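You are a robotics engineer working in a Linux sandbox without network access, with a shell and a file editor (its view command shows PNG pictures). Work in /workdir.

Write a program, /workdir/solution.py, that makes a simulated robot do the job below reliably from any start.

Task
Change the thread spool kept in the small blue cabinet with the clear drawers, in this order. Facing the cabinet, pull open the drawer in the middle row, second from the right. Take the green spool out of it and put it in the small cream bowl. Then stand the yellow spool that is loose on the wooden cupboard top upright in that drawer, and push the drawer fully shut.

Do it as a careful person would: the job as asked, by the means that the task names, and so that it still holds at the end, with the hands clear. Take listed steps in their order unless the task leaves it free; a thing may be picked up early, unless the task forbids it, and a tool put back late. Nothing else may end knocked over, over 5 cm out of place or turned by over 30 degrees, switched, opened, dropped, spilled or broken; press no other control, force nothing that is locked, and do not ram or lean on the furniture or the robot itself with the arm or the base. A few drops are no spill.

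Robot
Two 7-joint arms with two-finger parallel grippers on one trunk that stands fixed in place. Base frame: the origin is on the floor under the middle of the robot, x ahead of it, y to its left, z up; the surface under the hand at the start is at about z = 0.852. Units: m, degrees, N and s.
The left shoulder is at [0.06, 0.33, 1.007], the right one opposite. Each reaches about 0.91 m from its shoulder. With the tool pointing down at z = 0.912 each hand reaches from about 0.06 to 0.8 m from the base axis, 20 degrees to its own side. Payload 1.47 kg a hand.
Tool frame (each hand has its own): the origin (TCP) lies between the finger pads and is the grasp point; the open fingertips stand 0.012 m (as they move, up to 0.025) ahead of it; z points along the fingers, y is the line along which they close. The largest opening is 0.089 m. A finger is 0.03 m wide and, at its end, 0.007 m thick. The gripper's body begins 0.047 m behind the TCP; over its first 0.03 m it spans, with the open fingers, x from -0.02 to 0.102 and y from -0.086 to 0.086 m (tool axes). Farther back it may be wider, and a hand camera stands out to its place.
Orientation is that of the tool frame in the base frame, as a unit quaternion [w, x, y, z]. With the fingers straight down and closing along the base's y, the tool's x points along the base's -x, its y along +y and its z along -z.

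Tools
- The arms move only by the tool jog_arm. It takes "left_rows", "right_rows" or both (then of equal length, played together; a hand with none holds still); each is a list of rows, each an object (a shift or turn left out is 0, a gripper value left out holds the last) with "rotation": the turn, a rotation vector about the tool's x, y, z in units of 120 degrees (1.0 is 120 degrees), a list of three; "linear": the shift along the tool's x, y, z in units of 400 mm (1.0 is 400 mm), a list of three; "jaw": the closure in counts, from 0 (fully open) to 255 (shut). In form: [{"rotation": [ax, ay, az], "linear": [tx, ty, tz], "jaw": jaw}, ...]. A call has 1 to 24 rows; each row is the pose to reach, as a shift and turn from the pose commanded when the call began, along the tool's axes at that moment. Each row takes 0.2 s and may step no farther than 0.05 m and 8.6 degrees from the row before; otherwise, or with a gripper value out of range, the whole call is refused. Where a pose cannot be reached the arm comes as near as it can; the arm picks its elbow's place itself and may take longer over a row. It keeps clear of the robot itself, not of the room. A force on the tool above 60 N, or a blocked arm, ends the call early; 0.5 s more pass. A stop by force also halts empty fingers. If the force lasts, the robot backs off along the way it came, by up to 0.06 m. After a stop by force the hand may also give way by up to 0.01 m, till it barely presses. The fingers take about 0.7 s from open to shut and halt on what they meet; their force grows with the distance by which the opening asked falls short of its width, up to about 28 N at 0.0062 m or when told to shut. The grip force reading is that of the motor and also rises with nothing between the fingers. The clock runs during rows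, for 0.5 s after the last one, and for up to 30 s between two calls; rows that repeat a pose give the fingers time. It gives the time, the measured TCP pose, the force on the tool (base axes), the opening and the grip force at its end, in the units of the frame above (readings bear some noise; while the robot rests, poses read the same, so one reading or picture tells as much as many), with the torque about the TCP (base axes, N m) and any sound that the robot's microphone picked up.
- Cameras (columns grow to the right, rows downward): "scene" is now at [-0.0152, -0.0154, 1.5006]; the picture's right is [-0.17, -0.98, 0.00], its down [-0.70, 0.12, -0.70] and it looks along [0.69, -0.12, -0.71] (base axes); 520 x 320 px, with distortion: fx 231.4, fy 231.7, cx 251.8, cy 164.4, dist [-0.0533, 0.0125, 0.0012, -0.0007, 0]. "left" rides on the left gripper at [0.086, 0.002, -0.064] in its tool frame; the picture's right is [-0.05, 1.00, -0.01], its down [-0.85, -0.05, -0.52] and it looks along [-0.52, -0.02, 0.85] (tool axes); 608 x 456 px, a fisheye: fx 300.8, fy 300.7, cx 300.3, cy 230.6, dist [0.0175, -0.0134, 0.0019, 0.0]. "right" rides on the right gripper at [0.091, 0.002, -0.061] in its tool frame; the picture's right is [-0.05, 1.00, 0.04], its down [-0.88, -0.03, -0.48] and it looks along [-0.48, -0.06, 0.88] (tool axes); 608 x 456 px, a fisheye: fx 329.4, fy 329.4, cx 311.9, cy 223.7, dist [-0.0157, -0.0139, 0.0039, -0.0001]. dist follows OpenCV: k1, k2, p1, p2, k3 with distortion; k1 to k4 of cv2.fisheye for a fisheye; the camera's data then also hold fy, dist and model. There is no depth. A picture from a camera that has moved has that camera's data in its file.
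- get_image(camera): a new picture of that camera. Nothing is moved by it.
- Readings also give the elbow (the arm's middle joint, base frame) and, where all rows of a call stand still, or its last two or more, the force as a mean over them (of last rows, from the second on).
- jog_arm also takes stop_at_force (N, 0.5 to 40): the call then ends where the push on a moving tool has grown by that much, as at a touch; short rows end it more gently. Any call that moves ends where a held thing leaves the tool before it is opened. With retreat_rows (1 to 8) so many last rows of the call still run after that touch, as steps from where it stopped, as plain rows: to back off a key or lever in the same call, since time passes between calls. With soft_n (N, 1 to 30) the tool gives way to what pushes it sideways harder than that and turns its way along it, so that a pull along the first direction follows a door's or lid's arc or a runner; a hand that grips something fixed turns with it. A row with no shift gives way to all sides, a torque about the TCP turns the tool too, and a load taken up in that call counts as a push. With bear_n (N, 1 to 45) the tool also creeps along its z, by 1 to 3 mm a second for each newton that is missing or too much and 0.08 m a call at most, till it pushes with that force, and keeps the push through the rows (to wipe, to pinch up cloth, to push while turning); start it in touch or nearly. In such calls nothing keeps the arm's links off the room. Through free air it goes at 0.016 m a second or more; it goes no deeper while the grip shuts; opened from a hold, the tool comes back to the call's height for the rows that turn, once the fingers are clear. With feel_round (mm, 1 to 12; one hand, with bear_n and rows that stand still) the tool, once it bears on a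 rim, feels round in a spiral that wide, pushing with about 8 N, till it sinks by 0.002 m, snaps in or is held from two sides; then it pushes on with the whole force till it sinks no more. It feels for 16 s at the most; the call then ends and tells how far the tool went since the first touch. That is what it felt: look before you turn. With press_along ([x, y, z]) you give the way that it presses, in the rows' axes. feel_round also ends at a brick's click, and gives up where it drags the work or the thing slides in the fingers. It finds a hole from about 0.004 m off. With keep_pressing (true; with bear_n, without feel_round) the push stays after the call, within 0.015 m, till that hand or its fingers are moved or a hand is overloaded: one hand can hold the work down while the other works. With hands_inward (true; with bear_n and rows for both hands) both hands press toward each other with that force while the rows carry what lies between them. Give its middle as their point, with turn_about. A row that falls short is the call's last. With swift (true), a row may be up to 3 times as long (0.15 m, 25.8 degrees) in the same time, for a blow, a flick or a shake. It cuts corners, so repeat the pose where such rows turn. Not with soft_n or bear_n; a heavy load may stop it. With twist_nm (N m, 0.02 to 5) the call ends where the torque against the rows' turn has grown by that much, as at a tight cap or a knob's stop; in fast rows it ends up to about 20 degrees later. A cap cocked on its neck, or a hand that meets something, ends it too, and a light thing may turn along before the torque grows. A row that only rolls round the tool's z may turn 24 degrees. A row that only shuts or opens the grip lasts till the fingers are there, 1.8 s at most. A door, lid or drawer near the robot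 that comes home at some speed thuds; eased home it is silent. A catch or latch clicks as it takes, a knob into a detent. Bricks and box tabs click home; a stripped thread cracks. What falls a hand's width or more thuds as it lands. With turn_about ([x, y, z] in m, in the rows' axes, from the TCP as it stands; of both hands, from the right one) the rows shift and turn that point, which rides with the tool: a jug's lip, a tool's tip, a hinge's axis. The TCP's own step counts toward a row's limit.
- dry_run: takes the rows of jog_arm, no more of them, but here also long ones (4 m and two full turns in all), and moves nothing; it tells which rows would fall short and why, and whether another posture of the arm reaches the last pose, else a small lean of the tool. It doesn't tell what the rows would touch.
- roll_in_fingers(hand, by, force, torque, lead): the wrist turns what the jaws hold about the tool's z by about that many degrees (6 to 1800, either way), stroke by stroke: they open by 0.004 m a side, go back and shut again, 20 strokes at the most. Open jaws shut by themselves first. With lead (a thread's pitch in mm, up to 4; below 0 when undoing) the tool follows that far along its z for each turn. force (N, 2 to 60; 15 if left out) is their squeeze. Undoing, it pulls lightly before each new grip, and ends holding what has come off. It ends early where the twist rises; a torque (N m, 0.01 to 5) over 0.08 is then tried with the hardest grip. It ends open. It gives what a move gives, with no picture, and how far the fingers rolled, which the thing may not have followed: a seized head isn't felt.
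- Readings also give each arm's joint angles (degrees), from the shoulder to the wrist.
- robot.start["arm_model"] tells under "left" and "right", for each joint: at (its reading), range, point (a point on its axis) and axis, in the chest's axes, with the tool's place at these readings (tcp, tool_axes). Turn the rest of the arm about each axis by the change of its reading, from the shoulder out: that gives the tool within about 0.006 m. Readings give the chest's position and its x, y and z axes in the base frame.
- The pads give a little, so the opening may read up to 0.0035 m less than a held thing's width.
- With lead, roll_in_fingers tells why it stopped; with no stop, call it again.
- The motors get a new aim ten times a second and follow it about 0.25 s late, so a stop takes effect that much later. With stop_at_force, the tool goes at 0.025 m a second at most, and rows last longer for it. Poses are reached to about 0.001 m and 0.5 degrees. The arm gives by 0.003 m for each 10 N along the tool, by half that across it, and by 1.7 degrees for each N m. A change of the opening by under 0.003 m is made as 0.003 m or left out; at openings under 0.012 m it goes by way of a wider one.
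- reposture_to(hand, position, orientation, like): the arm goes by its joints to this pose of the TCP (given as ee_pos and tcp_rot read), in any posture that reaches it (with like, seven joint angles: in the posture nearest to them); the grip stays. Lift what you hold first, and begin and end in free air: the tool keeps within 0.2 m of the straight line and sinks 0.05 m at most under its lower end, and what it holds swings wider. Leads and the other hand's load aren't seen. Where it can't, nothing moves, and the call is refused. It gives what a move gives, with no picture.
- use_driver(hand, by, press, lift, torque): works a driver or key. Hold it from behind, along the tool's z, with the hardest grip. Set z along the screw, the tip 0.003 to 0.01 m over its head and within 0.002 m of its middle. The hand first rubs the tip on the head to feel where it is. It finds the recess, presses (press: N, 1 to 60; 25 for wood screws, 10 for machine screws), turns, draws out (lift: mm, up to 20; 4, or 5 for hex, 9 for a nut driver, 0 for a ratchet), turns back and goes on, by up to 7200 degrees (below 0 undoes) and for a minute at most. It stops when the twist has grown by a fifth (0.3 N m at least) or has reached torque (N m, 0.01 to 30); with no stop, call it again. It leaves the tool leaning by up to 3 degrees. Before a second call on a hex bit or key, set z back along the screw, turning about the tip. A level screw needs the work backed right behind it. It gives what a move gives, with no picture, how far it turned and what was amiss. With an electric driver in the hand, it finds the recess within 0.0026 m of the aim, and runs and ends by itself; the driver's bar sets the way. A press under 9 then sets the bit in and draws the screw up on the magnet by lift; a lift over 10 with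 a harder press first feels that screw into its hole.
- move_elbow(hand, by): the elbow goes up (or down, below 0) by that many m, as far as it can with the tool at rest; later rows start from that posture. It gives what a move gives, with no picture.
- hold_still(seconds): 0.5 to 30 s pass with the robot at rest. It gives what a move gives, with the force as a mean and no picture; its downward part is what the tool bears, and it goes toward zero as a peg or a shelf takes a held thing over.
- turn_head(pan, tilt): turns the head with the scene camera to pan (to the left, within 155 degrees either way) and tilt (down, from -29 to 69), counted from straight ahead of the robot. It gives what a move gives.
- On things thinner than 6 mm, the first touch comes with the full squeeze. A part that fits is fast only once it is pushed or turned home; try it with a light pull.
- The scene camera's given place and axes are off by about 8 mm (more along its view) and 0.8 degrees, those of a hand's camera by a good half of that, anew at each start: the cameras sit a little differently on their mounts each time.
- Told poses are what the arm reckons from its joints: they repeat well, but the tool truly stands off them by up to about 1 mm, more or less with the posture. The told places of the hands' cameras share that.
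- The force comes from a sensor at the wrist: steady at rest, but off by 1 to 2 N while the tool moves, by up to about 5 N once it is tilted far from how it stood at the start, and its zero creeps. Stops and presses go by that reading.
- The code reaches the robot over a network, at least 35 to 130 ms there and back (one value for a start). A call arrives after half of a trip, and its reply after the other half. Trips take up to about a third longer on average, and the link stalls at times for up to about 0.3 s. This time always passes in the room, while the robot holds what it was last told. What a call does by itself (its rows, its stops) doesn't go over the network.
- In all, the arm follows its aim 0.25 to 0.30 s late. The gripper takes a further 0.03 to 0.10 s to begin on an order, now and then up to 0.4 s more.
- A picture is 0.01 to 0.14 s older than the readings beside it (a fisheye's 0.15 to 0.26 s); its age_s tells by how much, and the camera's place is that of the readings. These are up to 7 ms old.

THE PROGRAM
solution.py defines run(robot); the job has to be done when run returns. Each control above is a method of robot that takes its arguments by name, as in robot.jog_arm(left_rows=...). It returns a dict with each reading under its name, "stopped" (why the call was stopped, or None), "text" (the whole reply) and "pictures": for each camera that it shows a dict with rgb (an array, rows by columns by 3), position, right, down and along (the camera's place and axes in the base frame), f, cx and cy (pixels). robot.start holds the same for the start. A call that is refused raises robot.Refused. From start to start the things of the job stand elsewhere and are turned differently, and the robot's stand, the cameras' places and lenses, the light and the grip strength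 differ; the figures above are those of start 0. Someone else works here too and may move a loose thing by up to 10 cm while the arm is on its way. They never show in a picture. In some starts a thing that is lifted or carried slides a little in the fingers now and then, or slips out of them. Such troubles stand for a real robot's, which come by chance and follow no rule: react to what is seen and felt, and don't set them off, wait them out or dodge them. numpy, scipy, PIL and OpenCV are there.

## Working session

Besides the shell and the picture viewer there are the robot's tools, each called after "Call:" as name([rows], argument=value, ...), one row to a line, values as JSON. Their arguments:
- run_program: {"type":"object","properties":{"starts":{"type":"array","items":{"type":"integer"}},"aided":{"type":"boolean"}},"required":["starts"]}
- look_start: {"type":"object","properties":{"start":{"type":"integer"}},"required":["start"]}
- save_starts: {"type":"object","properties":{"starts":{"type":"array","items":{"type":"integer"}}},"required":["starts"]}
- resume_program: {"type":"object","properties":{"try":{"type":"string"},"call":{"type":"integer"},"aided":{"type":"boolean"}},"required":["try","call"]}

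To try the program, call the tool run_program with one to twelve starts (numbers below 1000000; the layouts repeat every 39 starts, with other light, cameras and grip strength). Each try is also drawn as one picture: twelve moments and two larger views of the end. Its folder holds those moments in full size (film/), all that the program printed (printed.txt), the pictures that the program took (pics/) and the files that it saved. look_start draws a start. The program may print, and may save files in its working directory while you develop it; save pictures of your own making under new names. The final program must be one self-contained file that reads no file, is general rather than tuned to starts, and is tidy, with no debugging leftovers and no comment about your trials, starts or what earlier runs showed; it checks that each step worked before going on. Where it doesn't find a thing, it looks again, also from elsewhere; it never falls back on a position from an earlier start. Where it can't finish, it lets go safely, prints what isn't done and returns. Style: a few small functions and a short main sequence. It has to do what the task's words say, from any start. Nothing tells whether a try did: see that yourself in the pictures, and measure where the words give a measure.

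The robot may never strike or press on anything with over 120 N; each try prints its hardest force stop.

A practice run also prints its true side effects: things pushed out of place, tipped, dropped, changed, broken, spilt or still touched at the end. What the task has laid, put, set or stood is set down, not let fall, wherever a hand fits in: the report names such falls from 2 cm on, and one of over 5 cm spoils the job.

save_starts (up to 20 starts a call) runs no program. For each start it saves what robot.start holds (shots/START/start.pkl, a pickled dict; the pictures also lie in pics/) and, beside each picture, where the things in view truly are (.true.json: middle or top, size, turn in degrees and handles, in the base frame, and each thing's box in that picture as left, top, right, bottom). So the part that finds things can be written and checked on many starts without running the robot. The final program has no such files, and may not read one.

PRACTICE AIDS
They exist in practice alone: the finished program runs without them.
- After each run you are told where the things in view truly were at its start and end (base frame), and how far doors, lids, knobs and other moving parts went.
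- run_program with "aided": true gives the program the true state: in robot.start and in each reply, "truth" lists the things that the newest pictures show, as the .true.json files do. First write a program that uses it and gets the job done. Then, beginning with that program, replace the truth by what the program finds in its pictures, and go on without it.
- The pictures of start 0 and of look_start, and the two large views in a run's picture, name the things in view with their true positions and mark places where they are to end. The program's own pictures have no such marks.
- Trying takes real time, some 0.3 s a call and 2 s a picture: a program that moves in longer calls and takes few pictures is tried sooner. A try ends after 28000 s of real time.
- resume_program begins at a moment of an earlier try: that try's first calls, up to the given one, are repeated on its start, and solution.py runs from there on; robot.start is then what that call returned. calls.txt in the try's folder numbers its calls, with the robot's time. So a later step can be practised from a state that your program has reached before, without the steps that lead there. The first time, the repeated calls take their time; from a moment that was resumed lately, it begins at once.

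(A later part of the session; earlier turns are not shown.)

```bash
cd /workdir && cat dev/p1.py dev/p2.py
```

```text
"""Change the thread spool in the small blue cabinet.

Everything is planned in the work frame. Its origin is on the cupboard top under the middle of
the wanted drawer's shut front; x points out of the cabinet, y to the right as one faces it.
"""
import itertools
from contextlib import contextmanager
from dataclasses import dataclass, field, replace

import cv2
import numpy as np
from numpy.linalg import inv, norm
from scipy.ndimage import map_coordinates
from scipy.spatial.distance import cdist
from scipy.spatial.transform import Rotation

# The cabinet's proportions, in m at scale 1. Its place and scale are measured.
COLUMN, ROW = 0.1079, 0.0714
LEFT_END, RIGHT_END, BACK, ROOF = -0.277, 0.169, -0.175, 0.221
TRAVEL, INNER_LENGTH, INNER_HALF, WALL = 0.132, 0.153, 0.0463, 0.004
FLOOR, RIM = 0.0837, 0.139
TAB_HEIGHT, TAB_HALF, TAB_DEPTH = 0.1153, 0.0315, 0.018

CABINET = (BACK, LEFT_END, 0), (0, RIGHT_END, ROOF)
TOP = (BACK, -0.3, -0.001), (0.275, 0.645, 0)  # the cupboard's top
BACK_WALL, LEFT_WALL = -0.208, -0.468
SPOOL_SIZE, BOWL_SIZE = (0.015, 0.046), (0.063, 0.048)  # usual radius and height; both are measured
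THREAD_SHARE, THREAD_INSET = 0.86, 0.007  # the thread's share of the radius; its gap to either end
BOWL_FLOOR = 0.17  # the bowl's inner floor as a share of its height

FULL_OPENING = 0.0889
REST = np.array([0.0, -45, 0, 110, 0, 95, -160])  # joint angles: drawn in, high, looking ahead
LEAST_GAP, AMPLE_GAP = 0.002, 0.012
SAFE_HEIGHT = 0.2  # of the tool between places: a held spool clears the open drawer
LOOKOUTS = (0.06, 0, 0.1), (0.15, 0.25, 0), (0.15, -0.18, 0), (-0.08, 0.3, 0), (0.12, 0.5, 0)
AJAR = 0.025  # the drawer is pushed in this far while it is in the way
UP = np.array([0.0, 0.0, 1.0])


class Setback(Exception):
    """An attempt at a step did not work."""


@dataclass
class Cylinder:
    pose: np.ndarray  # of its middle, with z along its axis
    radius: float
    height: float

    @property
    def place(self):
        return self.pose[:3, 3]

    @property
    def axis(self):
        return self.pose[:3, 2]

    @property
    def standing(self):
        return abs(self.axis[2]) > 0.9

    @property
    def flipped(self):
        return replace(self, pose=self.pose @ pose(angles=(0, 180, 0)))

    def span(self, tool):
        """Its width between the fingers of a tool in this pose."""
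        return self.height if abs(self.axis @ tool[:3, 1]) > 0.7 else 2 * self.radius

    @property
    def core(self):
        """The middles of balls that fill it, in its own axes."""
        return grid([0], [0], np.linspace(-1, 1, 3) * (self.height / 2 - 0.65 * self.radius))


@dataclass
class World:
    frame: np.ndarray = field(default_factory=lambda: np.eye(4))  # work frame in the base frame
    scale: float = 1.0
    drawn: float = 0.0  # how far the drawer stands out
    jostled: bool = False  # whether the drawer may have been shifted since it was slid
    things: dict = field(default_factory=dict)  # cylinders named "bowl", "green" and "yellow"
    others: list = field(default_factory=list)  # cylinders round all else to keep clear of
    misses: list = field(default_factory=list)  # tool poses at which something went wrong


@dataclass
class Way:
    arm: "Arm"
    opening: float
    poses: np.ndarray  # of the tool, joined by straight lines: high up, close by, at the work
    joints: np.ndarray  # at the first pose
    gap: float  # to the nearest thing on the way
    mark: float  # the higher the better; -inf if blocked or out of reach
    hold: np.ndarray = None  # the tool's pose in the axes of the spool that it takes


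# ---------------------------------------------------------------- geometry

def unit(v):
    return v / (norm(v, axis=-1, keepdims=True) + 1e-12)


def stack(*columns):
    return np.stack(np.broadcast_arrays(*columns), -1).astype(float)


def grid(*axes):
    return stack(*np.meshgrid(*axes, indexing="ij")).reshape(-1, len(axes))


def pose(place=(0, 0, 0), angles=(0, 0, 0)):
    """4 x 4 transforms from places and from turns about z, y and x in degrees."""
    place, angles = np.broadcast_arrays(place, angles)
    result = np.tile(np.eye(4), place.shape[:-1] + (1, 1))
    result[..., :3, :3] = Rotation.from_euler("ZYX", np.radians(angles)).as_matrix()
    result[..., :3, 3] = place
    return result


def moved(transform, points):
    return points @ transform[..., :3, :3].swapaxes(-1, -2) + transform[..., None, :3, 3]


def straddle(edges, width, count):
    """Pairs of points on either side of edges that are given as (from, to, across)."""
    return np.concatenate([np.linspace(a, b, count)[:, None] + np.outer([-width, width], across)
                           for a, b, across in edges]).reshape(-1, 3)


def climb(score, seeds, spread, keep=1, rounds=10):
    """Maximises a score of many guesses at once from the best seeds; gives (guess, score)."""
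    rng, seeds, found = np.random.default_rng(0), np.atleast_2d(seeds), []
    marks = np.concatenate([score(part) for part in np.array_split(seeds, 1 + len(seeds) // 2000)])
    for guess in seeds[np.argsort(-marks)[:keep]]:
        shape = np.eye(len(guess))
        for _ in range(rounds):
            steps = rng.multivariate_normal(np.zeros(len(guess)), shape, 128)
            best = steps[np.argsort(-score(guess + steps * spread))[:16]]
            guess = guess + best.mean(0) * spread
            shape = 0.3 * shape + 0.7 * best.T @ best / len(best)
        found.append((guess, score(guess[None])[0]))
    return max(found, key=lambda each: each[1])


def fingertip(opening):
    """How far the fingertips stand ahead of the TCP; the fingers swing on links."""
    return np.sqrt(0.055 ** 2 - (opening / 2 - 0.009) ** 2) - 0.030


# ---------------------------------------------------------------- seeing

class View:
    """A picture that can be read at points of the work frame."""

    def __init__(self, picture, world, arm=None):
        self.picture, self.world, self.arm = picture, world, arm
        self.told = np.eye(4)
        self.told[:3] = stack(*(picture[key] for key in ("right", "down", "along", "position")))
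        self.rgb = cv2.GaussianBlur(np.float32(picture["rgb"]), (0, 0), 0.7)
        self.tints = cv2.split(-np.diff(np.log(self.rgb + 10)))  # red over green, green over blue
        self.hidden = np.zeros(self.rgb.shape[:2], np.uint8)
        if arm:
            self.tool, self.opening = world.frame @ arm.tool, arm.opening
            self.hide_fingers()

    @property
    def eye(self):
        """The camera's pose in the work frame, corrected for how it sits on its mount."""
        fix = self.tool @ self.arm.mount @ inv(self.tool) if self.arm else np.eye(4)
        return inv(self.world.frame) @ fix @ self.told

    def pixels(self, points):
        lens, k = self.picture, self.picture["dist"]
        x, y, z = np.moveaxis(moved(inv(self.eye), points), -1, 0)
        off = np.hypot(x, y) + 1e-9
        if lens["model"] == "fisheye":
            radius, terms = np.arctan2(off, z), [*k[::-1], 1]
        else:
            radius, terms = off / np.maximum(z, 1e-3), [k[4], k[1], k[0], 1]
        gain = radius * np.polyval(terms, np.minimum(radius ** 2, 3)) / off
        return lens["f"] * x * gain + lens["cx"], lens["fy"] * y * gain + lens["cy"]

    def hide_fingers(self):
        """Marks the pixels that the camera's own fingers cover."""
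        y, z = self.opening / 2 - 0.002, fingertip(self.opening)
        finger = np.vstack([grid([-0.017, 0.017], [y, y + 0.013], [z + 0.002]),
                            grid([-0.017, 0.017], [y, y + 0.02], [z - 0.04]),
                            grid([-0.017, 0.017], [y - 0.01, y + 0.05], [z - 0.08])])
        for side in (1, -1):
            corners = moved(inv(self.world.frame) @ self.tool, finger * [1, side, 1])
            hull = cv2.convexHull(np.int32(stack(*self.pixels(corners))))
            cv2.fillConvexPoly(self.hidden, hull, 1)

    def reader(self, image, blur=0.0):
        """A function from points to the image's values there, NaN where they are not seen."""
        image = np.float32(image)
        image = np.where(self.hidden, np.nan, cv2.GaussianBlur(image, (0, 0), blur) if blur else image)
        return lambda points: map_coordinates(image, self.pixels(points)[::-1], order=1, cval=np.nan)

    def colour(self, name, blur=0.0):
        """A reader for how strongly a colour shows."""
        warm, light = self.tints[0] - self.arm.cast[0], self.tints[1] - self.arm.cast[1]
        lit = self.rgb[..., 1] > 20
        strength = {"yellow": np.tanh(np.maximum(np.minimum(light - 1.6 * warm - 0.08, 5 * warm), 0) / 0.3),
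                    "green": np.tanh(np.maximum(np.minimum(-warm, light), 0) / 0.07) * lit,
                    "wood": np.minimum(warm + light - 0.28, 0.55 - warm),
                    "pale": np.clip((0.33 - abs(warm + light)) / 0.1, -1, 1),
                    "cream": np.log(self.rgb[..., 2] + 10) - abs(warm + light - 0.1)}[name]
        return self.reader(strength, blur)

    def crossings(self, points, low, high):
        """Where sight lines through points enter and leave a box at scale 1; NaN if they miss it."""
        eye = self.eye[:3, 3]
        shares = (np.array([[low], [high]]) * self.world.scale - eye) / (points - eye)
        enter, leave = shares.min(0).max(1), shares.max(0).min(1)
        return eye + np.where(enter < leave, [enter, leave], np.nan)[..., None] * (points - eye)

    def meets(self, points, box):
        return np.isfinite(self.crossings(points, *box)[0, :, 0])


def contrast(values, soft=1.0):
    """The mean step down from the first to the second of each pair of values."""
    return np.nan_to_num(np.arcsinh((values[..., ::2] - values[..., 1::2]) / soft)).mean(-1)


def finger_outline(opening, width):
    y, z = opening / 2, fingertip(opening)
    one = straddle([((0.015, y + 0.007, z - 0.002), (0.015, y + 0.007, z - 0.012), (0, -1, 0)),
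                    ((0.0145, y + 0.003, z), (0.0145, y + 0.006, z), (-0.7, 0, -0.7)),
                    ((-0.011, y, z - 0.001), (0.011, y, z - 0.001), (0, 1, -0.5)),
                    ((-0.014, y, z - 0.004), (-0.014, y, z - 0.03), (0, 1, 0))], width, 8)
    return np.vstack([one, one * [1, -1, 1]])


def calibrate(arm, views):
    """Finds how a hand's camera is shifted on its mount from where it sees the black fingers."""
    for view in views:
        view.hidden[:] = 0
    for width, spread in ((0.005, 0.007), (0.002, 0.003), (0.0006, 0.001)):
        parts = [(view.reader(view.rgb.max(2), 800 * width), inv(view.world.frame) @ view.tool,
                  finger_outline(view.opening, width)) for view in views]

        def score(shifts):
            return sum(contrast(read(moved(tool, outline - shifts[:, None])), 10)
                       for read, tool, outline in parts)

        arm.mount = pose(climb(score, np.zeros(3), spread)[0]) @ arm.mount
    for view in views:
        view.hide_fingers()


def drawer_outlines(width):
    """Pairs (blue frame, clear front) round the drawers, less the two an open drawer blurs."""
    y, low, high = 0.0492, 0.0785, 0.1385
    one = straddle([((0, -0.04, low), (0, 0.04, low), UP),
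                    ((0, -0.04, high), (0, 0.04, high), -UP),
                    ((0, -y, 0.09), (0, -y, 0.13), (0, 1, 0)),
                    ((0, y, 0.09), (0, y, 0.13), (0, -1, 0))], width, 4)
    return np.vstack([one + (-WALL, column * COLUMN, row * ROW)
                      for column in (-2, -1, 0, 1) for row in (-1, 0, 1) if column or row == 1])


def cabinet_sketch():
    """A few pairs (blue, not blue) that tell the cabinet from afar."""
    pairs = []
    for y in np.arange(-2, 2) * COLUMN:
        pairs += [(-0.03, y, ROOF), (0, y, 0.175), (BACK + 0.03, y, ROOF), (BACK, y, ROOF + 0.04),
                  (0, y, 0.005), (0.04, y, 0)]
        for z in 0.039 + np.arange(3) * ROW:
            pairs += [(0, y - COLUMN / 2, z - ROW / 2), (0, y, z), (0, y + COLUMN / 2, z), (0, y, z)]
    for y, out in ((LEFT_END, -0.04), (RIGHT_END, 0.04)):
        for x, z in ((-0.13, ROOF), (-0.05, ROOF), (0, 0.146), (0, 0.075)):
            pairs += [(x, y - out / (2 if x else 8), z), (x if x else 0.02, y + out, z + 0.02)]
    return np.array(pairs)


def placed(guesses, points):
    """The cabinet's points for guesses of (x, y, z, turn, scale)."""
    frames = pose(guesses[:, :3], stack(guesses[:, 3], 0, 0))
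    return moved(frames, points * guesses[:, 4, None, None])


def lookalikes(guess):
    """A guess at the cabinet, and the same shifted by a column or a row of drawers."""
    places = placed(guess[None], grid([0], [0, -COLUMN, COLUMN], [0, -ROW, ROW]))[0]
    return stack(*places.T, *guess[3:])


def spot_cabinet(world, views):
    """Sets the work frame roughly, by a search of all the space before the robot."""
    world.frame = np.eye(4)
    masks = [sum(view.tints) < np.median(sum(view.tints)) - 0.38 for view in views]
    space = grid(np.arange(0.2, 1.3, 0.025), np.arange(-1, 1, 0.025), np.arange(0.8, 1.15, 0.025))
    votes = sum(np.nan_to_num(view.reader(mask, 10)(space)) ** 0.5 for view, mask in zip(views, masks))
    rng, weight = np.random.default_rng(0), np.float64(votes) ** 8 + 1e-12
    middles = space[rng.choice(len(space), 40000, p=weight / weight.sum())]
    facing = np.degrees(np.arctan2(middles[:, 1], middles[:, 0])) + 180
    seeds = stack(*middles.T, facing + rng.uniform(-35, 35, 40000), rng.uniform(0.82, 1.1, 40000))
    seeds[:, :3] = placed(seeds, np.array([[0.05, 0.054, -0.18]]))[:, 0]
    for blur, spread, keep in ((4, 0.015, 12), (4, 0.012, 9), (1.5, 0.006, 3)):
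        readers = [view.reader(mask, blur * (2 if view.arm else 1)) for view, mask in zip(views, masks)]

        def score(guesses, sketch=cabinet_sketch()):
            points = placed(guesses, sketch)
            return sum(contrast(read(points), 0.2) for read in readers)

        guess, fit = climb(score, seeds, spread * np.array([1, 1, 1, 300, 2]), keep)
        seeds = lookalikes(guess)
    world.frame, world.scale = pose(guess[:3], (guess[3], 0, 0)), guess[4]
    return fit


def fit_cabinet(world, views):
    """Refines the work frame, the scale and one hand camera's tilt; tells how well they fit."""
    tools = [inv(world.frame) @ view.tool for view in views]
    guess = np.array([0, 0, 0, 0, world.scale, 0, 0, 0])
    for width, blur, tilt in ((0.004, 2.0, 0.0), (0.002, 0.8, 0.2), (0.0012, 0.0, 0.1)):
        readers, outlines = [view.reader(-view.rgb[..., 0], blur) for view in views], drawer_outlines(width)

        def score(guesses):
            points, untilt = placed(guesses, outlines), inv(pose(angles=guesses[:, 5:]))
            return np.mean([contrast(read(moved(tool @ untilt @ inv(tool), points)), 15)
                            for read, tool in zip(readers, tools)], 0) - 0.01 * (guesses[:, 5:] ** 2).sum(1)

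        spread = [width] * 3 + [150 * width, 2 * width] + [tilt] * 3
        guess, fit = climb(score, lookalikes(guess) if tilt else guess, spread, rounds=16)
    world.frame, world.scale = world.frame @ pose(guess[:3], (guess[3], 0, 0)), guess[4]
    arm, fronts = views[0].arm, drawer_outlines(0.012)[1::2] * world.scale
    arm.mount = pose(angles=guess[5:]) @ arm.mount
    arm.cast = np.nanmedian([[view.reader(tint)(fronts) for tint in view.tints] for view in views], (0, 2))
    return fit


def see_drawer(world, views):
    """How far the drawer stands out, from how much of the blue frame and of the wood it pales."""
    bars = np.outer([-1, 1], COLUMN / 2 + np.array([-0.002, 0, 0.002])).ravel()
    points = world.scale * np.vstack([grid([-WALL], bars, np.arange(0.004, RIM, 0.002)),
                                      grid([-WALL], np.arange(-0.15, 0.15, 0.003), [0.005, 0.072, 0.075]),
                                      grid(np.arange(0.01, 0.15, 0.004), np.arange(-0.15, 0.15, 0.03), [0])])
    guesses, marks = np.arange(0, TRAVEL * world.scale, 0.001), 0
    for view in views:
        passes = view.crossings(points, (-1, -INNER_HALF - WALL, FLOOR - WALL), (1, INNER_HALF + WALL, RIM))
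        marks += (guesses[:, None] > passes[..., 0].min(0)) @ np.nan_to_num(view.colour("pale")(points))
    return guesses[marks.argmax()]


def free_top(world, margin, step=0.01):
    """Points on the cupboard top at least this far from the cabinet and from the edges."""
    (back, left, _), (front, right, _) = np.array(TOP) * world.scale + [[margin], [-margin]]
    points = grid(np.arange(back, front, step), np.arange(left, right, step), [0])
    return points[(points[:, 0] > margin) | (points[:, 1] > RIGHT_END * world.scale + margin)]


def in_drawer(world, place):
    return place[2] > (FLOOR - WALL) * world.scale


def over_bowl(world, points, share=0.8):
    bowl = world.things["bowl"]
    return norm((points - bowl.place)[..., :2], axis=-1) < share * bowl.radius


def see_bowl(world, views):
    """The bowl, from its pale rim; None if it isn't seen."""
    turns = np.linspace(0, 2 * np.pi, 40, endpoint=False)
    circle = np.repeat(stack(np.cos(turns), np.sin(turns), 0), 2, 0)
    guess = stack(*free_top(world, 0.04).T[:2], *np.array(BOWL_SIZE) * world.scale)
    for width, blur, keep in ((0.01, 2, 3), (0.004, 1, 1), (0.002, 0, 1)):
        readers = [view.colour("cream", blur) for view in views]

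        def marks(guesses):
            x, y, radius, height = guesses.T
            radii = radius[:, None] + np.tile([-width, width], len(turns))
            points = stack(x, y, height)[:, None] + circle * radii[..., None]
            odd = 8 * ((guesses[:, 2:] / BOWL_SIZE / world.scale - 1) ** 2).sum(1)
            return np.array([contrast(read(points), 0.13) for read in readers]) - odd

        guess, _ = climb(lambda guesses: marks(guesses).mean(0), guess, width / 2, keep)
    x, y, radius, height = guess
    return Cylinder(pose((x, y, height / 2)), radius, height) if marks(guess[None]).max() > 1.1 else None


def thread_outline(poses, radius, height, eye, width):
    """Pairs (thread, not thread) round what an eye sees of the thread on each of these spools."""
    middle, axis = poses[:, :3, 3], poses[:, :3, 2]
    sight, width = unit(eye - middle), np.maximum(width, 0.006 * norm(eye - middle, axis=1))
    steep = (axis * sight).sum(1)
    axis = axis * np.where(steep < 0, -1, 1)[:, None]
    side = unit(np.cross(axis, sight))
    turns, half = np.radians(np.linspace(-50, 50, 5)), height / 2 - THREAD_INSET
    reach = width / np.sqrt(1.05 - steep ** 2)
    points = [stack(0, sign * (THREAD_SHARE * radius + out * width), level * half)
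              for sign in (-1, 1) for level in np.linspace(-0.8, 0.2, 5) for out in (-1, 1)]
    points += [stack(wide * radius * np.cos(turn), wide * radius * np.sin(turn), end * (half + out * reach))
               for end, wide in ((1, 1), (-1, THREAD_SHARE)) for turn in turns for out in (-1, 1)]
    return middle[:, None] + np.stack(points, 1) @ np.stack([np.cross(side, axis), side, axis], 1)


def fit_spool(views, colour, seeds):
    """The best spool from seeds of (x, y, lowest z, turn, tilt, radius, height), and its mark."""
    def spools(guesses):
        x, y, low, turn, tilt, radius, height = guesses.T
        z = low + radius * abs(np.sin(np.radians(tilt))) + height / 2 * abs(np.cos(np.radians(tilt)))
        return pose(stack(x, y, z), stack(turn, tilt, 0)), radius, height

    guess, usual, freedom = seeds, seeds[0, 5:], np.array([0.7, 0.7, 0, 3000, 0, 0.2, 0.6])
    for width, blur, keep in ((0.006, 1.5, 2), (0.003, 0.5, 1), (0.0013, 0, 1)):
        readers = [(view.colour(colour, blur), view.eye[:3, 3]) for view in views]

        def marks(guesses):
            odd = ((guesses[:, 5:] / usual - 1) ** 2).sum(1)
            return np.array([contrast(read(thread_outline(*spools(guesses), eye, width)))
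                             for read, eye in readers]) - 4 * odd

        guess, _ = climb(lambda guesses: marks(guesses).mean(0), guess, width * freedom, keep)
    return Cylinder(*(part[0] for part in spools(guess[None]))), marks(guess[None]).sum()


def see_spool(world, views, colour):
    """The spool, standing or lying on the top, in the bowl or in the drawer; None if it isn't seen."""
    top, fits, size = free_top(world, 0, 0.008), [], np.array(SPOOL_SIZE) * world.scale
    top[over_bowl(world, top), 2] = BOWL_FLOOR * world.things["bowl"].height
    drawer = grid(np.arange(-0.005, world.drawn, 0.005), np.arange(-7, 8) * 0.005, [FLOOR * world.scale])
    for spots in (top, drawer):
        votes = sum(np.nan_to_num(view.colour(colour, 3)(spots + 0.017 * UP)) for view in views)
        spots = spots[np.argsort(-votes)[:150]]
        fits += [fit_spool(views, colour, stack(*spots.T, *angles, *size))
                 for angles in ((0, 0), (0, 90), (60, 90), (120, 90))]
    inside = in_drawer(world, world.things[colour].place) if colour in world.things else colour == "green"
    likely = [mark + 0.05 * spool.standing + 0.12 * (in_drawer(world, spool.place) == inside)
              for spool, mark in fits]
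    spool, mark = fits[np.argmax(likely)]
    return spool if mark > 0.3 else None


def see_hole(view, spool):
    """Whether a hole shows in the end of a spool that its axis points to."""
    read, turns = view.reader(np.log(view.rgb[..., 2] + 10)), np.radians(np.arange(0, 360, 45))
    offsets = np.linspace(-0.3, 0.3, 13) * spool.radius
    middles = grid(offsets, offsets, [spool.height / 2])
    rings = middles[:, None] + 0.45 * spool.radius * stack(np.cos(turns), np.sin(turns), 0)
    return np.any(read(moved(spool.pose, rings)).min(1) - read(moved(spool.pose, middles)) > 0.08)


def see_others(world, views):
    """Whatever else stands on the top, as cylinders at the places that hide the wood in all views."""
    readers = [view.colour("wood") for view in views]

    def filled(points):
        return ~np.any([read(points) > 0 for read in readers], 0)

    points, levels = free_top(world, 0.01, 0.005) + 0.045 * UP, np.arange(0.06, 0.24, 0.005)
    points, screen, found = points[~over_bowl(world, points, 1.2) & filled(points)], CABINET, []
    watched = np.isfinite([read(points) for read in readers]) & [view.meets(points, TOP) for view in views]
    while True:
        watched &= [~view.meets(points, screen) for view in views]
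        left = points[watched.any(0)]
        near = cdist(left, left) < 0.04
        if near.sum(1).max(initial=0) < 50:
            return found
        x, y, _ = left[near[near.sum(1).argmax()]].mean(0)
        height = levels[np.cumsum(filled(stack(x, y, levels)) - 0.4).argmax()]
        found.append(Cylinder(pose((x, y, height / 2)), 0.033 * world.scale + 0.04 * height, height))
        screen = np.array([(x - 0.04, y - 0.04, 0), (x + 0.04, y + 0.04, height + 0.005)]) / world.scale


def see(world, views, name):
    if views:
        return see_bowl(world, views) if name == "bowl" else see_spool(world, views, name)
    return None
```

```bash
cd /workdir && cat dev/p3.py
```

```text
# ---------------------------------------------------------------- planning

def solids(world):
    """The room as boxes (low corner, high corner) and rings (x, y, inner, outer, height)."""
    front, side = world.drawn / world.scale, INNER_HALF + WALL
    rear = front - INNER_LENGTH - WALL
    boxes = [((-9, -9, -9), (9, 9, 0)),
             ((-9, -9, 0), (BACK_WALL, 9, 9)),
             ((-9, -9, 0), (9, LEFT_WALL, 9)),
             ((BACK, LEFT_END, 0), (0, -side, ROOF)),
             ((BACK, side, 0), (0, RIGHT_END, ROOF)),
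             ((BACK, -side, 0), (0, side, FLOOR)),
             ((BACK, -side, RIM), (0, side, ROOF)),
             ((rear, -side, FLOOR - WALL), (front, side, FLOOR)),
             ((rear, -side, FLOOR), (front, -INNER_HALF, RIM)),
             ((rear, INNER_HALF, FLOOR), (front, side, RIM)),
             ((BACK, -side, FLOOR), (rear, side, RIM)),
             ((front - WALL, -side, FLOOR), (front, side, RIM))]
    for x, left, right, row in ((front, -TAB_HALF, TAB_HALF, 0),
                                (0, LEFT_END, TAB_HALF - COLUMN, 0), (0, COLUMN - TAB_HALF, RIGHT_END, 0),
                                (0, LEFT_END, RIGHT_END, -1), (0, LEFT_END, RIGHT_END, 1)):
        z = TAB_HEIGHT + row * ROW
        boxes.append(((x, left, z - 0.002), (x + TAB_DEPTH, min(right, COLUMN + TAB_HALF), z + 0.002)))
    rings = [(*other.place[:2], 0, other.radius, other.height) for other in world.others]
    for name, thing in world.things.items():
        if name == "bowl":
            rings += [(*thing.place[:2], inner * thing.radius, thing.radius + 0.003, level * thing.height)
                      for inner, level in ((0, BOWL_FLOOR), (0.5, 0.4), (0.68, 0.65), (0.84, 1.1))]
        else:
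            rings.append((*thing.place[:2], 0, 0.025, thing.place[2] + 0.025))
    return np.array(boxes) * world.scale, rings


def clearance(world, transforms, balls):
    """The least gap between the room and balls (x, y, z, radius) carried by each transform."""
    x, y, z = np.float32(np.moveaxis(moved(transforms, balls[..., :3]), -1, 0)).copy()
    boxes, rings = solids(world)
    least = np.full(x.shape, np.float32(9))

    def beyond(values, low, high):
        return (values - np.clip(values, float(low), float(high))) ** 2

    for low, high in boxes:
        least = np.minimum(least, sum(map(beyond, (x, y, z), low, high)))
    for cx, cy, inner, outer, height in rings:
        off = np.hypot(x - float(cx), y - float(cy))
        least = np.minimum(least, beyond(off, inner, outer) + beyond(z, 0, height))
    return (np.sqrt(least) - balls[..., 3]).min(-1)


def balls_of(*groups):
    return np.vstack([stack(*np.atleast_2d(points).T, radius) for points, radius in groups])


class Arm:
    """One arm: its readings in the work frame, its shape, its kinematics and its plain moves."""

    def __init__(self, robot, name, state, world):
        self.robot, self.name, self.state, self.world = robot, name, state, world
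        self.model = {key: np.array(value) for key, value in robot.start["arm_model"][name].items()}
        self.mount = np.eye(4)  # correction of the camera's told pose, in tool axes
        self.told_eye = inv(self.tool) @ View(robot.start["pictures"][name], world).eye
        self.cast = np.zeros(2)  # the tints that its camera gives to grey
        self.load = None  # the spool in the hand, in tool axes

    @property
    def tool(self):
        result = pose(self.state[self.name + "_ee_pos"])
        result[:3, :3] = Rotation.from_quat(np.roll(self.state[self.name + "_tcp_rot"], -1)).as_matrix()
        return inv(self.world.frame) @ result

    @property
    def joints(self):
        return np.array(self.state[self.name + "_joint angles"])

    @property
    def opening(self):
        return self.state[self.name + "_opening"]

    def hand(self, opening, load=None):
        """Fingers, gripper, camera and a held spool as balls in tool axes."""
        link = np.vstack([np.linspace((0.004, 0.008, -0.045), (0.004, 0.042, -0.068), 5), (0, 0.038, -0.078)])
        finger = balls_of((grid([-0.012, 0.012], [0.0035], np.linspace(-0.036, -0.003, 8)), 0.0035),
                          (grid([-0.006, 0, 0.006], [0.0035], [-0.003]), 0.0035),
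                          (grid([-0.005, 0.005], [0.0075], np.linspace(-0.04, -0.013, 5)), 0.005),
                          (grid([-0.005, 0.005], [0.008], [-0.05, -0.06]), 0.009),
                          (link, 0.007), (link * (-1, 1, 1), 0.007)) + (0, opening / 2, fingertip(opening), 0)
        camera = (self.mount @ self.told_eye @ (0, 0, -0.0125, 1))[:3]
        body = [(grid([-0.011, 0.011], np.linspace(-0.04, 0.04, 7), [-0.056, -0.07]), 0.011),
                (grid([0], [-0.018, 0.018], [-0.1, -0.125]), 0.032),
                (grid([0], [0], [-0.15, -0.18]), 0.042),
                (grid([-0.049], [-0.01, 0.01], np.linspace(-0.111, -0.082, 4)), 0.008),
                (np.linspace(camera, (0.033, 0, -0.115), 7), 0.007), (camera, 0.021)]
        if load:
            body.append((moved(load.pose, load.core), load.radius))
        return np.vstack([finger, finger * (1, -1, 1, 1), balls_of(*body)])

    def forward(self, joints):
        """Tool poses, and a point on and the direction of each joint's axis, for rows of angles."""
        model, points, axes = self.model, [], []
        link = np.tile(inv(self.world.frame) @ pose(self.state["chest position"]), (len(joints), 1, 1))
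        for point, axis, angles in zip(model["point"], unit(model["axis"]), (joints - model["at"]).T):
            points.append(moved(link, point[None])[:, 0])
            axes.append(link[:, :3, :3] @ axis)
            link[:, :3, :3] @= Rotation.from_rotvec(np.outer(np.radians(angles), axis)).as_matrix()
            link[:, :3, 3] = points[-1] - link[:, :3, :3] @ point
        tool = pose(model["tcp"])
        tool[:3, :3] = model["tool_axes"].T
        return link @ tool, np.stack(points, 1), np.stack(axes, 1)

    def solve(self, goals, joints=None):
        """Joint angles for tool poses, with the elbow up, and whether each pose is reached."""
        low, high = (self.model["range"] + (7, -7)).T
        low[3] = 28
        if joints is None:
            wrists = (self.world.frame @ goals @ (0, 0, -0.2, 1))[:, :3] - self.model["point"][0]
            joints = np.tile([0.0, 0, 0, 100, 0, 80, 0], (len(goals), 1))
            joints[:, 0] = np.degrees(np.arctan2(wrists[:, 1], wrists[:, 0])) * self.model["axis"][0, 2]
            tools, _, axes = self.forward(joints)
            now, wanted = tools[:, :3, 1], goals[:, :3, 1]
            joints[:, 6] = np.degrees(np.arctan2((np.cross(now, wanted) * axes[:, 6]).sum(1),
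                                                 (now * wanted).sum(1)))
        joints, busy = np.clip(joints, low, high), np.arange(len(goals))
        for _ in range(30):
            tools, points, axes = self.forward(joints[busy])
            turn = Rotation.from_matrix(goals[busy, :3, :3] @ tools[:, :3, :3].swapaxes(1, 2))
            error = np.hstack([goals[busy, :3, 3] - tools[:, :3, 3], 0.2 * turn.as_rotvec()])
            slopes = np.concatenate([np.cross(axes, tools[:, None, :3, 3] - points), 0.2 * axes], 2)
            ease = np.where((joints[busy] > low) & (joints[busy] < high), (1, 1, 0.1, 1, 1, 1, 1), 0.002)
            eased = slopes * ease[..., None]
            step = eased @ np.linalg.solve(slopes.swapaxes(1, 2) @ eased + 1e-5 * np.eye(6), error[..., None])
            step = np.degrees(step[..., 0])
            step /= np.maximum(1, abs(step).max(1)[:, None] / 15)
            joints[busy] = np.clip(joints[busy] + step, low, high)
            busy = busy[norm(error, axis=1) > 3e-4]
            if not len(busy):
                break
        return joints, ~np.isin(np.arange(len(goals)), busy)

    def limbs(self, joints):
        """The arm from the elbow to the gripper as balls, for rows of angles."""
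        tools, points, axes = self.forward(joints)
        elbow, wrist, along = points[:, 3], points[:, 4], tools[:, :3, 2]
        forearm = axes[:, 4] * ((elbow - wrist) * axes[:, 4]).sum(1)[:, None]
        outward = -axes[:, 5] * self.model["axis"][0, 2]
        parts = [(elbow + side * axes[:, 3], 0.065) for side in (-0.06, 0.06)]
        parts += [(wrist + share * forearm, 0.06) for share in (0, 0.6, 0.8, 1)]
        parts += [(wrist + share * forearm + out * outward, 0.05)
                  for share, out in ((0, 0.085), (0.2, 0.07), (0.4, 0.04))]
        parts += [(points[:, 6] + ahead * along, 0.05) for ahead in (-0.115, -0.06, 0)]
        return np.stack([stack(*middle.T, radius) for middle, radius in parts], 1)

    def move(self, control, **arguments):
        """Calls a control; tells whether it ran to its end, and notices a lost spool."""
        try:
            self.state.update(getattr(self.robot, control)(**arguments))
        except self.robot.Refused as refusal:
            raise Setback(refusal) from refusal
        if self.load and self.state["stopped"]:
            self.state.update(self.robot.hold_still(seconds=0.5), stopped=self.state["stopped"])
        if self.load and self.opening < self.load.radius:
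            self.load = None
        return not self.state["stopped"]

    def grip(self, opening):
        self.move("jog_arm", **{self.name + "_rows": [{"jaw": round(255 * (1 - opening / FULL_OPENING))}]})

    def glide(self, goal, step=0.02, **limits):
        """Moves the tool in a straight line; tells whether it got there without a stop."""
        change, load = inv(self.tool) @ goal, self.load
        shift, turn = change[:3, 3], np.degrees(Rotation.from_matrix(change[:3, :3]).as_rotvec())
        count = min(24, 1 + int(max(norm(shift) / step, norm(turn) / 6)))
        rows = [{"linear": (share * shift / 0.4).tolist(), "rotation": (share * turn / 120).tolist()}
                for share in np.arange(1, count + 1) / count]
        through = self.move("jog_arm", **{self.name + "_rows": rows}, **limits)
        return through if limits or self.load is load else self.glide(goal, step)

    def touch(self, goal, slack, force):
        """Moves to a pose and on by a slack, slowly near it; tells whether it met something just there."""
        close = (goal - self.tool)[:3, 3] @ slack < slack @ slack
        return ((close or self.glide(pose(-slack) @ goal, stop_at_force=force + 3))
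                and not self.glide(pose(slack) @ goal, 0.0015, stop_at_force=force))

    def swing(self, joints, stride=1.0):
        """Moves by the joints, in stages short enough for the robot to accept."""
        count = 1 + int((abs(joints - self.joints) / (45, 60, 60, 70, 60, 60, 120)).max() / stride)
        stages = np.linspace(self.joints, joints, count + 1)[1:]
        for stage, tool in zip(stages, self.world.frame @ self.forward(stages)[0]):
            turn = np.roll(Rotation.from_matrix(tool[:3, :3]).as_quat(), 1)
            try:
                self.move("reposture_to", hand=self.name, position=tool[:3, 3].tolist(),
                          orientation=turn.tolist(), like=stage.tolist())
            except Setback:
                if stride < 0.2:
                    raise
                return self.swing(joints, stride / 2)
            if self.state["stopped"]:
                raise Setback(self.state["stopped"])

    def travel(self, joints):
        """Goes to a posture by the lowest of a few arched ways that keeps clear of the room."""
        ways, gaps, hand = [], [], self.hand(self.opening, self.load)
        for lifts in sorted(itertools.product((0, 5, 12, 25), repeat=2), key=sum):
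            lifted = [end - lift * np.eye(7)[1] for end, lift in zip((self.joints, joints), lifts) if lift]
            ways.append([*lifted, joints])
            passed = np.vstack([np.linspace(a, b, 40) for a, b in zip([self.joints, *lifted], ways[-1])])
            gaps.append(min(clearance(self.world, self.forward(passed)[0], hand).min(),
                            clearance(self.world, np.eye(4), self.limbs(passed)).min(), 0.02))
        for stage in ways[np.argmax(np.array(gaps) > max(gaps) - 0.004)]:
            self.swing(stage)

    def look(self):
        self.move("hold_still", seconds=0.5)
        self.state.update(self.robot.get_image(camera=self.name))
        return View(self.state["pictures"][self.name], self.world, self)
```

```bash
cd /workdir && cat dev/p4.py
```

```text
def stages(paths):
    """The poses all along each of these paths, from the end back to the start."""
    keys = paths.swapaxes(0, 1)[::-1]
    return [keys[0], *(stage for a, b in zip(keys, keys[1:]) for stage in np.linspace(a, b, 6)[1:])]


def rate(world, arm, paths, opening, merits=0.0, room=AMPLE_GAP):
    """Ways for paths of tool poses, marked by their gaps to the room and by the arm's posture."""
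    gaps, hand = np.full(len(paths), np.minimum(room, AMPLE_GAP)), arm.hand(opening)
    for stage in stages(paths):
        free = gaps > LEAST_GAP
        gaps[free] = np.minimum(gaps[free], clearance(world, stage[free], hand))
    resting = np.vstack([arm.partner.limbs(REST[None])[0],
                         [*arm.partner.forward(REST[None])[0][0, :3] @ (0.02, 0, -0.06, 1), 0.1]])
    joints = np.zeros((paths.shape[1], len(paths), 7))
    for index, stage in enumerate(paths.swapaxes(0, 1)):
        free = gaps > LEAST_GAP
        if free.any():
            joints[index, free], reached = arm.solve(stage[free], joints[index - 1, free] if index else None)
            limbs = arm.limbs(joints[index, free])
            apart = norm(limbs[..., None, :3] - resting[:, :3], axis=-1) - limbs[..., 3:] - resting[:, 3]
            room = np.minimum(clearance(world, np.eye(4), limbs) - 0.005, apart.min((1, 2)) - 0.04)
            gaps[free] = np.where(reached, np.minimum(gaps[free], room), 0)
    strain = (np.maximum(0, 50 - joints[..., 3]) + np.maximum(0, 25 - joints[..., 5])
              + np.maximum(0, abs(joints[..., 6]) - 160) + abs(joints[..., 2])).mean(0) / 100
    effort = abs(joints[0] - arm.joints) @ (1, 1, 1, 1, 1, 1, 3) / 2000
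    tried = sum((abs(paths - miss).max((2, 3)) < 0.03).any(1) for miss in world.misses)
    marks = np.log(np.maximum(gaps, LEAST_GAP)) + merits - strain - effort - tried
    marks[gaps <= LEAST_GAP] = -np.inf
    return [Way(arm, opening, *each) for each in zip(paths, joints[0], gaps, marks)]


def best(ways):
    return max((way for way in ways if way.mark > -np.inf), key=lambda way: way.mark, default=None)


def approach(ends, lifts):
    """Paths that come down from a safe height and go the last stretch to their ends against lifts."""
    near = pose(0.06 * lifts) @ ends
    high = pose(stack(0.03, 0, np.maximum(0.04, SAFE_HEIGHT - near[:, 2, 3]))) @ near
    return np.stack([high, near, ends], 1)


def dragging(starts, *shifts):
    """Paths that come in along the fingers to these poses, make some shifts, and go out again."""
    lifts, stops = -starts[:, :3, 2], pose(np.cumsum(shifts, 0)) @ starts[:, None]
    return np.hstack([approach(starts, lifts), stops, approach(stops[:, -1], lifts)[:, 1::-1]])


def way_to_slide(world, arms, start, stroke):
    """The best way to bring the fingertips beside the drawer's tab at this x, and make a stroke."""
    opening, pitch = 2 * TAB_HALF * world.scale + 0.012, np.arange(20, 66, 5)
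    starts = (pose((start, 0, TAB_HEIGHT * world.scale - 0.002), stack(0, pitch, 180))
              @ pose((0.015, 0, -fingertip(opening))))
    still = {name: thing for name, thing in world.things.items() if not in_drawer(world, thing.place)}
    world, paths = replace(world, drawn=-0.01, things=still), dragging(starts, stroke)
    return best(way for arm in arms for way in rate(world, arm, paths, opening, -abs(pitch - 35) / 50))


def holds_of(spool, by_ends):
    """Tool poses across a spool's flange or on its two ends, in its axes, and how safely each holds."""
    flips = [180 * (spool.axis[2] < 0)] if spool.standing else [0, 180]
    flip, pitch, aside, depth = grid(flips, np.arange(-90, 91, 10), [-0.006, 0, 0.006],
                                     [0.004, 0.009, 0.016, 0.024]).T
    if not spool.standing:  # it is seen less surely along its length
        depth = np.maximum(depth, 0.006 + 0.006 * np.cos(np.radians(pitch)))
    contacts = pose(angles=stack(0, flip, 0)) @ (
        pose(angles=stack(90 + pitch, 0, 90)) @ pose((0, 0, 0.001 - spool.radius)) if by_ends
        else pose((0, 0, spool.height / 2 - 0.002), stack(0, pitch, 180)))
    merits = np.log(depth) - 40 * abs(aside) - (spool.standing or by_ends) * abs(pitch - 15) / 50
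    return contacts @ pose(stack(aside, 0, depth - fingertip(spool.span(spool.pose @ contacts[0])))), merits


def reaches(world, arm, spool, holds, frames, merits=0.0):
    """For each hold, the best way to the spool where it rests in any of these frames."""
    hold, frame, straight_up = np.int32(grid(range(len(holds)), range(len(frames)), (0, 1)).T)
    ends = frames[frame] @ holds[hold]
    paths = approach(ends, np.where(straight_up[:, None], UP, -ends[:, :3, 2]))
    room = np.min([clearance(world, stage, balls_of((spool.core, spool.radius)))
                   for stage in stages(paths @ inv(holds)[hold, None])[2:]], 0)
    ways = rate(world, arm, paths, spool.span(spool.pose @ holds[0]) + 2 * LEAST_GAP,
                np.full(len(frames), merits)[frame] + 0.4 * straight_up, room * (ends[:, 2, 2] < -0.1))
    return [best(some) for some in np.reshape(ways, (len(holds), -1))]


def ways_to_put(world, arm, spool, holds, spot):
    """For each hold, the best way to stand the spool on a spot; outside the drawer it may lie."""
    inside, in_bowl = in_drawer(world, spot), over_bowl(world, spot)
    tilts = [0] if inside else [0, -90, 90, 180] if in_bowl else [0, -90, 90]
    turn, tilt = grid(np.arange(0, 360, 15), tilts).T
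    rise = np.where(tilt % 180, spool.radius + 0.006, spool.height / 2)
    frames = pose(spot + np.outer(rise, UP), stack(turn, tilt, 0))
    handy = frames[:, :3, 2] @ (2, 0, 9)  # its top up, or else toward the robot
    return reaches(world, arm, spool, holds, frames, -1.0 * (tilt != 0) if in_bowl else handy)


def way_to_take(world, arms, colour, spot):
    """The best way to a spool with a hold in which it can also be put on a spot."""
    spool, world, ways = world.things[colour], without(world, colour), []
    if spool.standing:
        angles, spins = (0, 180 * (spool.axis[2] < 0), 0), np.arange(0, 360, 15)
    else:
        angles = np.degrees(np.arctan2(spool.axis[1], spool.axis[0])), 90, 0
        spins = np.add.outer([0, 180], [0, -7, 7, -15, 15]).ravel()
    frames = pose(spool.place, angles) @ pose(angles=stack(spins, 0, 0))
    for arm, by_ends in itertools.product(arms, {False, not spool.standing}):
        holds, merits = holds_of(spool, by_ends)
        takes = reaches(world, arm, spool, holds, frames)
        some = [index for index, take in enumerate(takes) if take]
        puts = ways_to_put(world, arm, spool, holds[some], spot) if some else []
        ways += [replace(takes[index], mark=takes[index].mark + put.mark + merits[index], hold=holds[index])
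                 for index, put in zip(some, puts) if put]
    return best(ways)


def way_to_draw(world, arms, colour):
    """The best way to pinch a spool that stands at the drawer's back or side, and draw it to the middle."""
    spool, world = world.things[colour], without(world, colour)
    if spool.place[0] < 0.3 * world.drawn:
        drag = 0.035, 0, 0.001
        choices = [0], range(-40, 41, 5), np.arange(25, 56, 2.5), np.arange(0.008, 0.023, 0.002)
    else:
        drag = 0, -0.8 * spool.place[1], 0.001
        choices = [0, 8, 16], range(-105, 106, 15), range(0, 41, 10), [0.012]
    lean, turn, pitch, depth, beyond, flip = grid(*choices, [0.004, 0.006, 0.008, 0.01], [0, 180]).T
    starts = (pose(spool.place + spool.height / 2 * UP, stack(0, lean, 0)) @ pose(angles=stack(turn, 0, 0))
              @ pose(-stack(beyond, 0, depth), stack(0, pitch, 180))
              @ pose((0.015, 0, -fingertip(2 * spool.radius)), stack(flip, 0, 0)))
    paths, opening = dragging(starts, drag), 2 * (spool.radius + LEAST_GAP)
    return best(way for arm in arms for way in rate(world, arm, paths, opening, np.log(beyond) - lean / 50))


def way_to_roll(world, arms, colour):
    """The best way to roll a standing spool out of a corner, between a finger and the drawer's side."""
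    spool, world = world.things[colour], without(world, colour)
    side, needed = np.sign(spool.place[1]), 0.58 * world.drawn - spool.place[0]
    play = INNER_HALF * world.scale - abs(spool.place[1]) - spool.radius + 0.005
    opening = 2 * spool.radius + play + WALL + 0.006  # the other finger passes outside the drawer
    pitch, flip, depth, lead = grid(range(0, 51, 5), [0, 180], np.arange(0.01, 0.04, 0.005),
                                    np.arange(-0.012, 0.013, 0.003)).T
    offsets = stack(-np.sign(needed) * lead, side * (opening / 2 - spool.radius - 0.005), spool.height / 2)
    starts = (pose(spool.place + offsets, stack(0, pitch, 180))
              @ pose(stack(0, 0, depth - fingertip(opening)), stack(flip, 0, 0)))
    stroke = np.clip(1.3 * needed, -0.04, 0.05)
    paths = dragging(starts, (0, side * play, 0), (stroke, 0, 0), (0, -side * 0.005, 0))
    merits = np.log(depth * (lead + 0.015) ** 2)
    return best(way for arm in arms for way in rate(world, arm, paths, opening, merits))


def way_to_nudge(world, arms, colour):
    """The best way to set a fingertip on a spool, and roll it or drag it by its flange toward more room."""
    spool, world = world.things[colour], without(world, colour)
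    middle = np.clip(spool.place[0], 0.5 * world.drawn, 0.65 * world.drawn), 0, 0
    needed = ((middle if in_drawer(world, spool.place) else free_spot(world)) - spool.place) * (1, 1, 0)
    along = needed @ spool.axis * spool.axis
    if norm(along) > norm(needed - along):
        room = np.clip(spool.place[0], 0.013, 0.04)
        lead, drag = np.outer([0.15 * spool.height, min(norm(along) + 0.004, room)], unit(along))
    else:
        lead, drag = np.outer([-0.8, 2], min(norm(needed - along), 0.008) * unit(needed - along))
    top = spool.place + UP * (spool.height / 2 if spool.standing else spool.radius)
    top += 0.003 * (UP + unit(needed))
    turn, pitch, spin, share = grid(range(-90, 91, 15), range(15, 61, 5), [0, -90, 90], [0, 0.5, 1, 1.7]).T
    edges = pose(top + np.outer(share, lead), stack(turn, pitch, 180))  # y is along the tips' lowest edge
    starts = edges @ pose(stack(np.where(spin, -0.006, -0.011), 0, 0.002 - fingertip(0)), stack(spin, 0, 0))
    paths = dragging(starts, -0.005 * UP, drag, 0.005 * UP)
    merits = abs(edges[:, :3, 1] @ unit(drag)) - abs(share - 1) - (pitch + abs(spin)) / 100
    return best(way for arm in arms for way in rate(world, arm, paths, 0.001, merits))


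def opening_for(world, way, spool):
    """How wide the fingers can open round a spool without losing the room that a way has."""
    passed, span = np.vstack(stages(way.poses[None])), spool.span(way.poses[2])
    plays = [play for play in np.linspace(0.004, 0.01, 7)
             if clearance(world, passed, way.arm.hand(span + 2 * play)).min() > 0.7 * min(play, way.gap)]
    return span + 2 * max(plays, default=0.003)


def without(world, name):
    return replace(world, things={key: thing for key, thing in world.things.items() if key != name})


def free_spot(world):
    """A spot on the top with room all round, within easy reach."""
    points = free_top(world, 0.08)
    room = clearance(replace(world, drawn=TRAVEL * world.scale), pose(points), balls_of((0.09 * UP, 0)))
    return points[np.argmax(room - 0.1 * norm(moved(world.frame, points)[:, :2] - (0.48, 0), axis=1))]


def spots_for(world, colour):
    """Where a spool belongs, and a spot where it can be taken anew with a better hold."""
    bowl = world.things["bowl"]
    homes = {"green": (*bowl.place[:2], BOWL_FLOOR * bowl.height),
             "yellow": (world.drawn - 0.4 * TRAVEL * world.scale, 0, FLOOR * world.scale)}
    return np.array(homes[colour]), free_spot(without(world, colour))


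# ---------------------------------------------------------------- looking round

def go(arm, joints):
    """Takes an arm to a posture, after the other one has made room."""
    if abs(arm.partner.joints - REST).max() > 15:
        arm.partner.travel(REST)
    arm.travel(joints)


def peer(world, arms, target, distance=0.2, lean=15):
    """A free view of a place from about this distance, with the tool leaning about that much."""
    turn, pitch, farther = grid(np.arange(-90, 91, 15), np.arange(-15, 46, 10), [0, 0.05, 0.1, 0.2]).T
    merits, ways = -(abs(turn) + 2 * abs(pitch - lean)) / 100 - 5 * farther, []
    sights = np.outer(distance + farther, unit(np.array([-0.4, 0, 1])))
    aims = pose(target, stack(turn, pitch, 180))
    free = clearance(world, aims, stack(*np.linspace(-0.07 * unit(sights), -sights, 10).T, 0)) > 0.012
    for arm in arms:
        tools = aims @ pose(-arm.told_eye[:3, 3] - sights)
        gaps = clearance(world, tools, arm.hand(arm.opening, arm.load))
        room = np.minimum(gaps - 0.01, tools[:, 2, 3] - 0.13)
        ways += rate(world, arm, tools[:, None], arm.opening, merits + 2 * free, room)
    way = best(ways)
    if not way:
        return []
    go(way.arm, way.joints)
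    return [way.arm.look()]


def measure_drawer(world, arms):
    views = peer(world, arms, (0.02, 0, TAB_HEIGHT * world.scale), 0.22)
    if not views:
        raise Setback("no camera gets to see the drawer")
    return see_drawer(world, views)


def note(world, views, name):
    """Looks for a thing in these views, and remembers where it is."""
    thing = see(world, views, name)
    if thing:
        world.things[name] = thing
    return thing


def locate(world, arms, name):
    """Finds a thing from close by, where it was last or else anywhere on the top."""
    aims = [(aim, 0.33) for aim in np.array(LOOKOUTS) * world.scale]
    if name in world.things:
        aims = [(world.things[name].place, distance) for distance in (0.2, 0.33)] + aims
    for aim, distance in aims:
        views = peer(world, arms, aim, distance)
        thing = note(world, views, name)
        if thing and (distance > 0.2 or norm(thing.place - aim) > 0.04):
            views += peer(world, arms, thing.place, lean=-10)  # two views give the depth
            thing = note(world, views, name)
            thing = thing and note(world, peer(world, arms, thing.place), name)
        if thing:
            return thing
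    return None


def orient(world, arms, spool):
    """The spool with its axis toward its top, which is the end with the hole."""
    plain = 0.0  # its sign tells which end is seen to have no hole
    for aside, lean in ((0.1, 15), (-0.1, -10)):
        for view in peer(world, arms, spool.place + spool.axis * (aside, aside, 0), lean=lean):
            square = unit(view.eye[:3, 3] - spool.place) @ spool.axis
            facing = spool if square > 0 else spool.flipped
            if see_hole(view, facing):
                return facing
            plain += square
    return spool.flipped if plain > 0 else spool


def survey(robot, world, arms):
    """Calibrates the hand cameras, and finds the cabinet and what stands round it."""
    views = [View(robot.get_image(camera="scene")["pictures"]["scene"], world)]
    for arm in arms:
        views.append(arm.look())
        arm.swing(arm.joints * (0, 1, 0, 1, 0, 1, 1))  # ahead first, which keeps the elbow in
        arm.swing(REST)
        views.append(arm.look())
        calibrate(arm, views[-2:])
    for pan in (0, 40, -40):
        robot.turn_head(pan=pan, tilt=45)
        views.append(View(robot.get_image(camera="scene")["pictures"]["scene"], world))
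        if spot_cabinet(world, views) > 2.5:
            break
    else:
        raise Setback("the cabinet is not to be seen")
    world.things = {}
    world.others = [Cylinder(pose((0, 0.3, 0)), 0.6, 0.22)]  # all of the top, till it is known
    for arm, sides in zip(arms[::-1], ((0.62, 0.25), (-0.05,))):
        for y in sides:
            views += peer(world, [arm], world.scale * np.array([0.05, y, 0]), 0.42, -5)
        views += peer(world, [arm], world.scale * TAB_HEIGHT * UP, 0.25)
        if fit_cabinet(world, [view for view in views if view.arm is arm]) < 0.3:
            raise Setback("the cabinet's drawers are not made out")
    views = [view for view in views if view.arm]
    if not (note(world, views, "bowl") or locate(world, arms, "bowl")):
        raise Setback("the bowl is not to be seen")
    world.others = see_others(world, views)
    note(world, views, "yellow")
    world.drawn = measure_drawer(world, arms)
    return True
```

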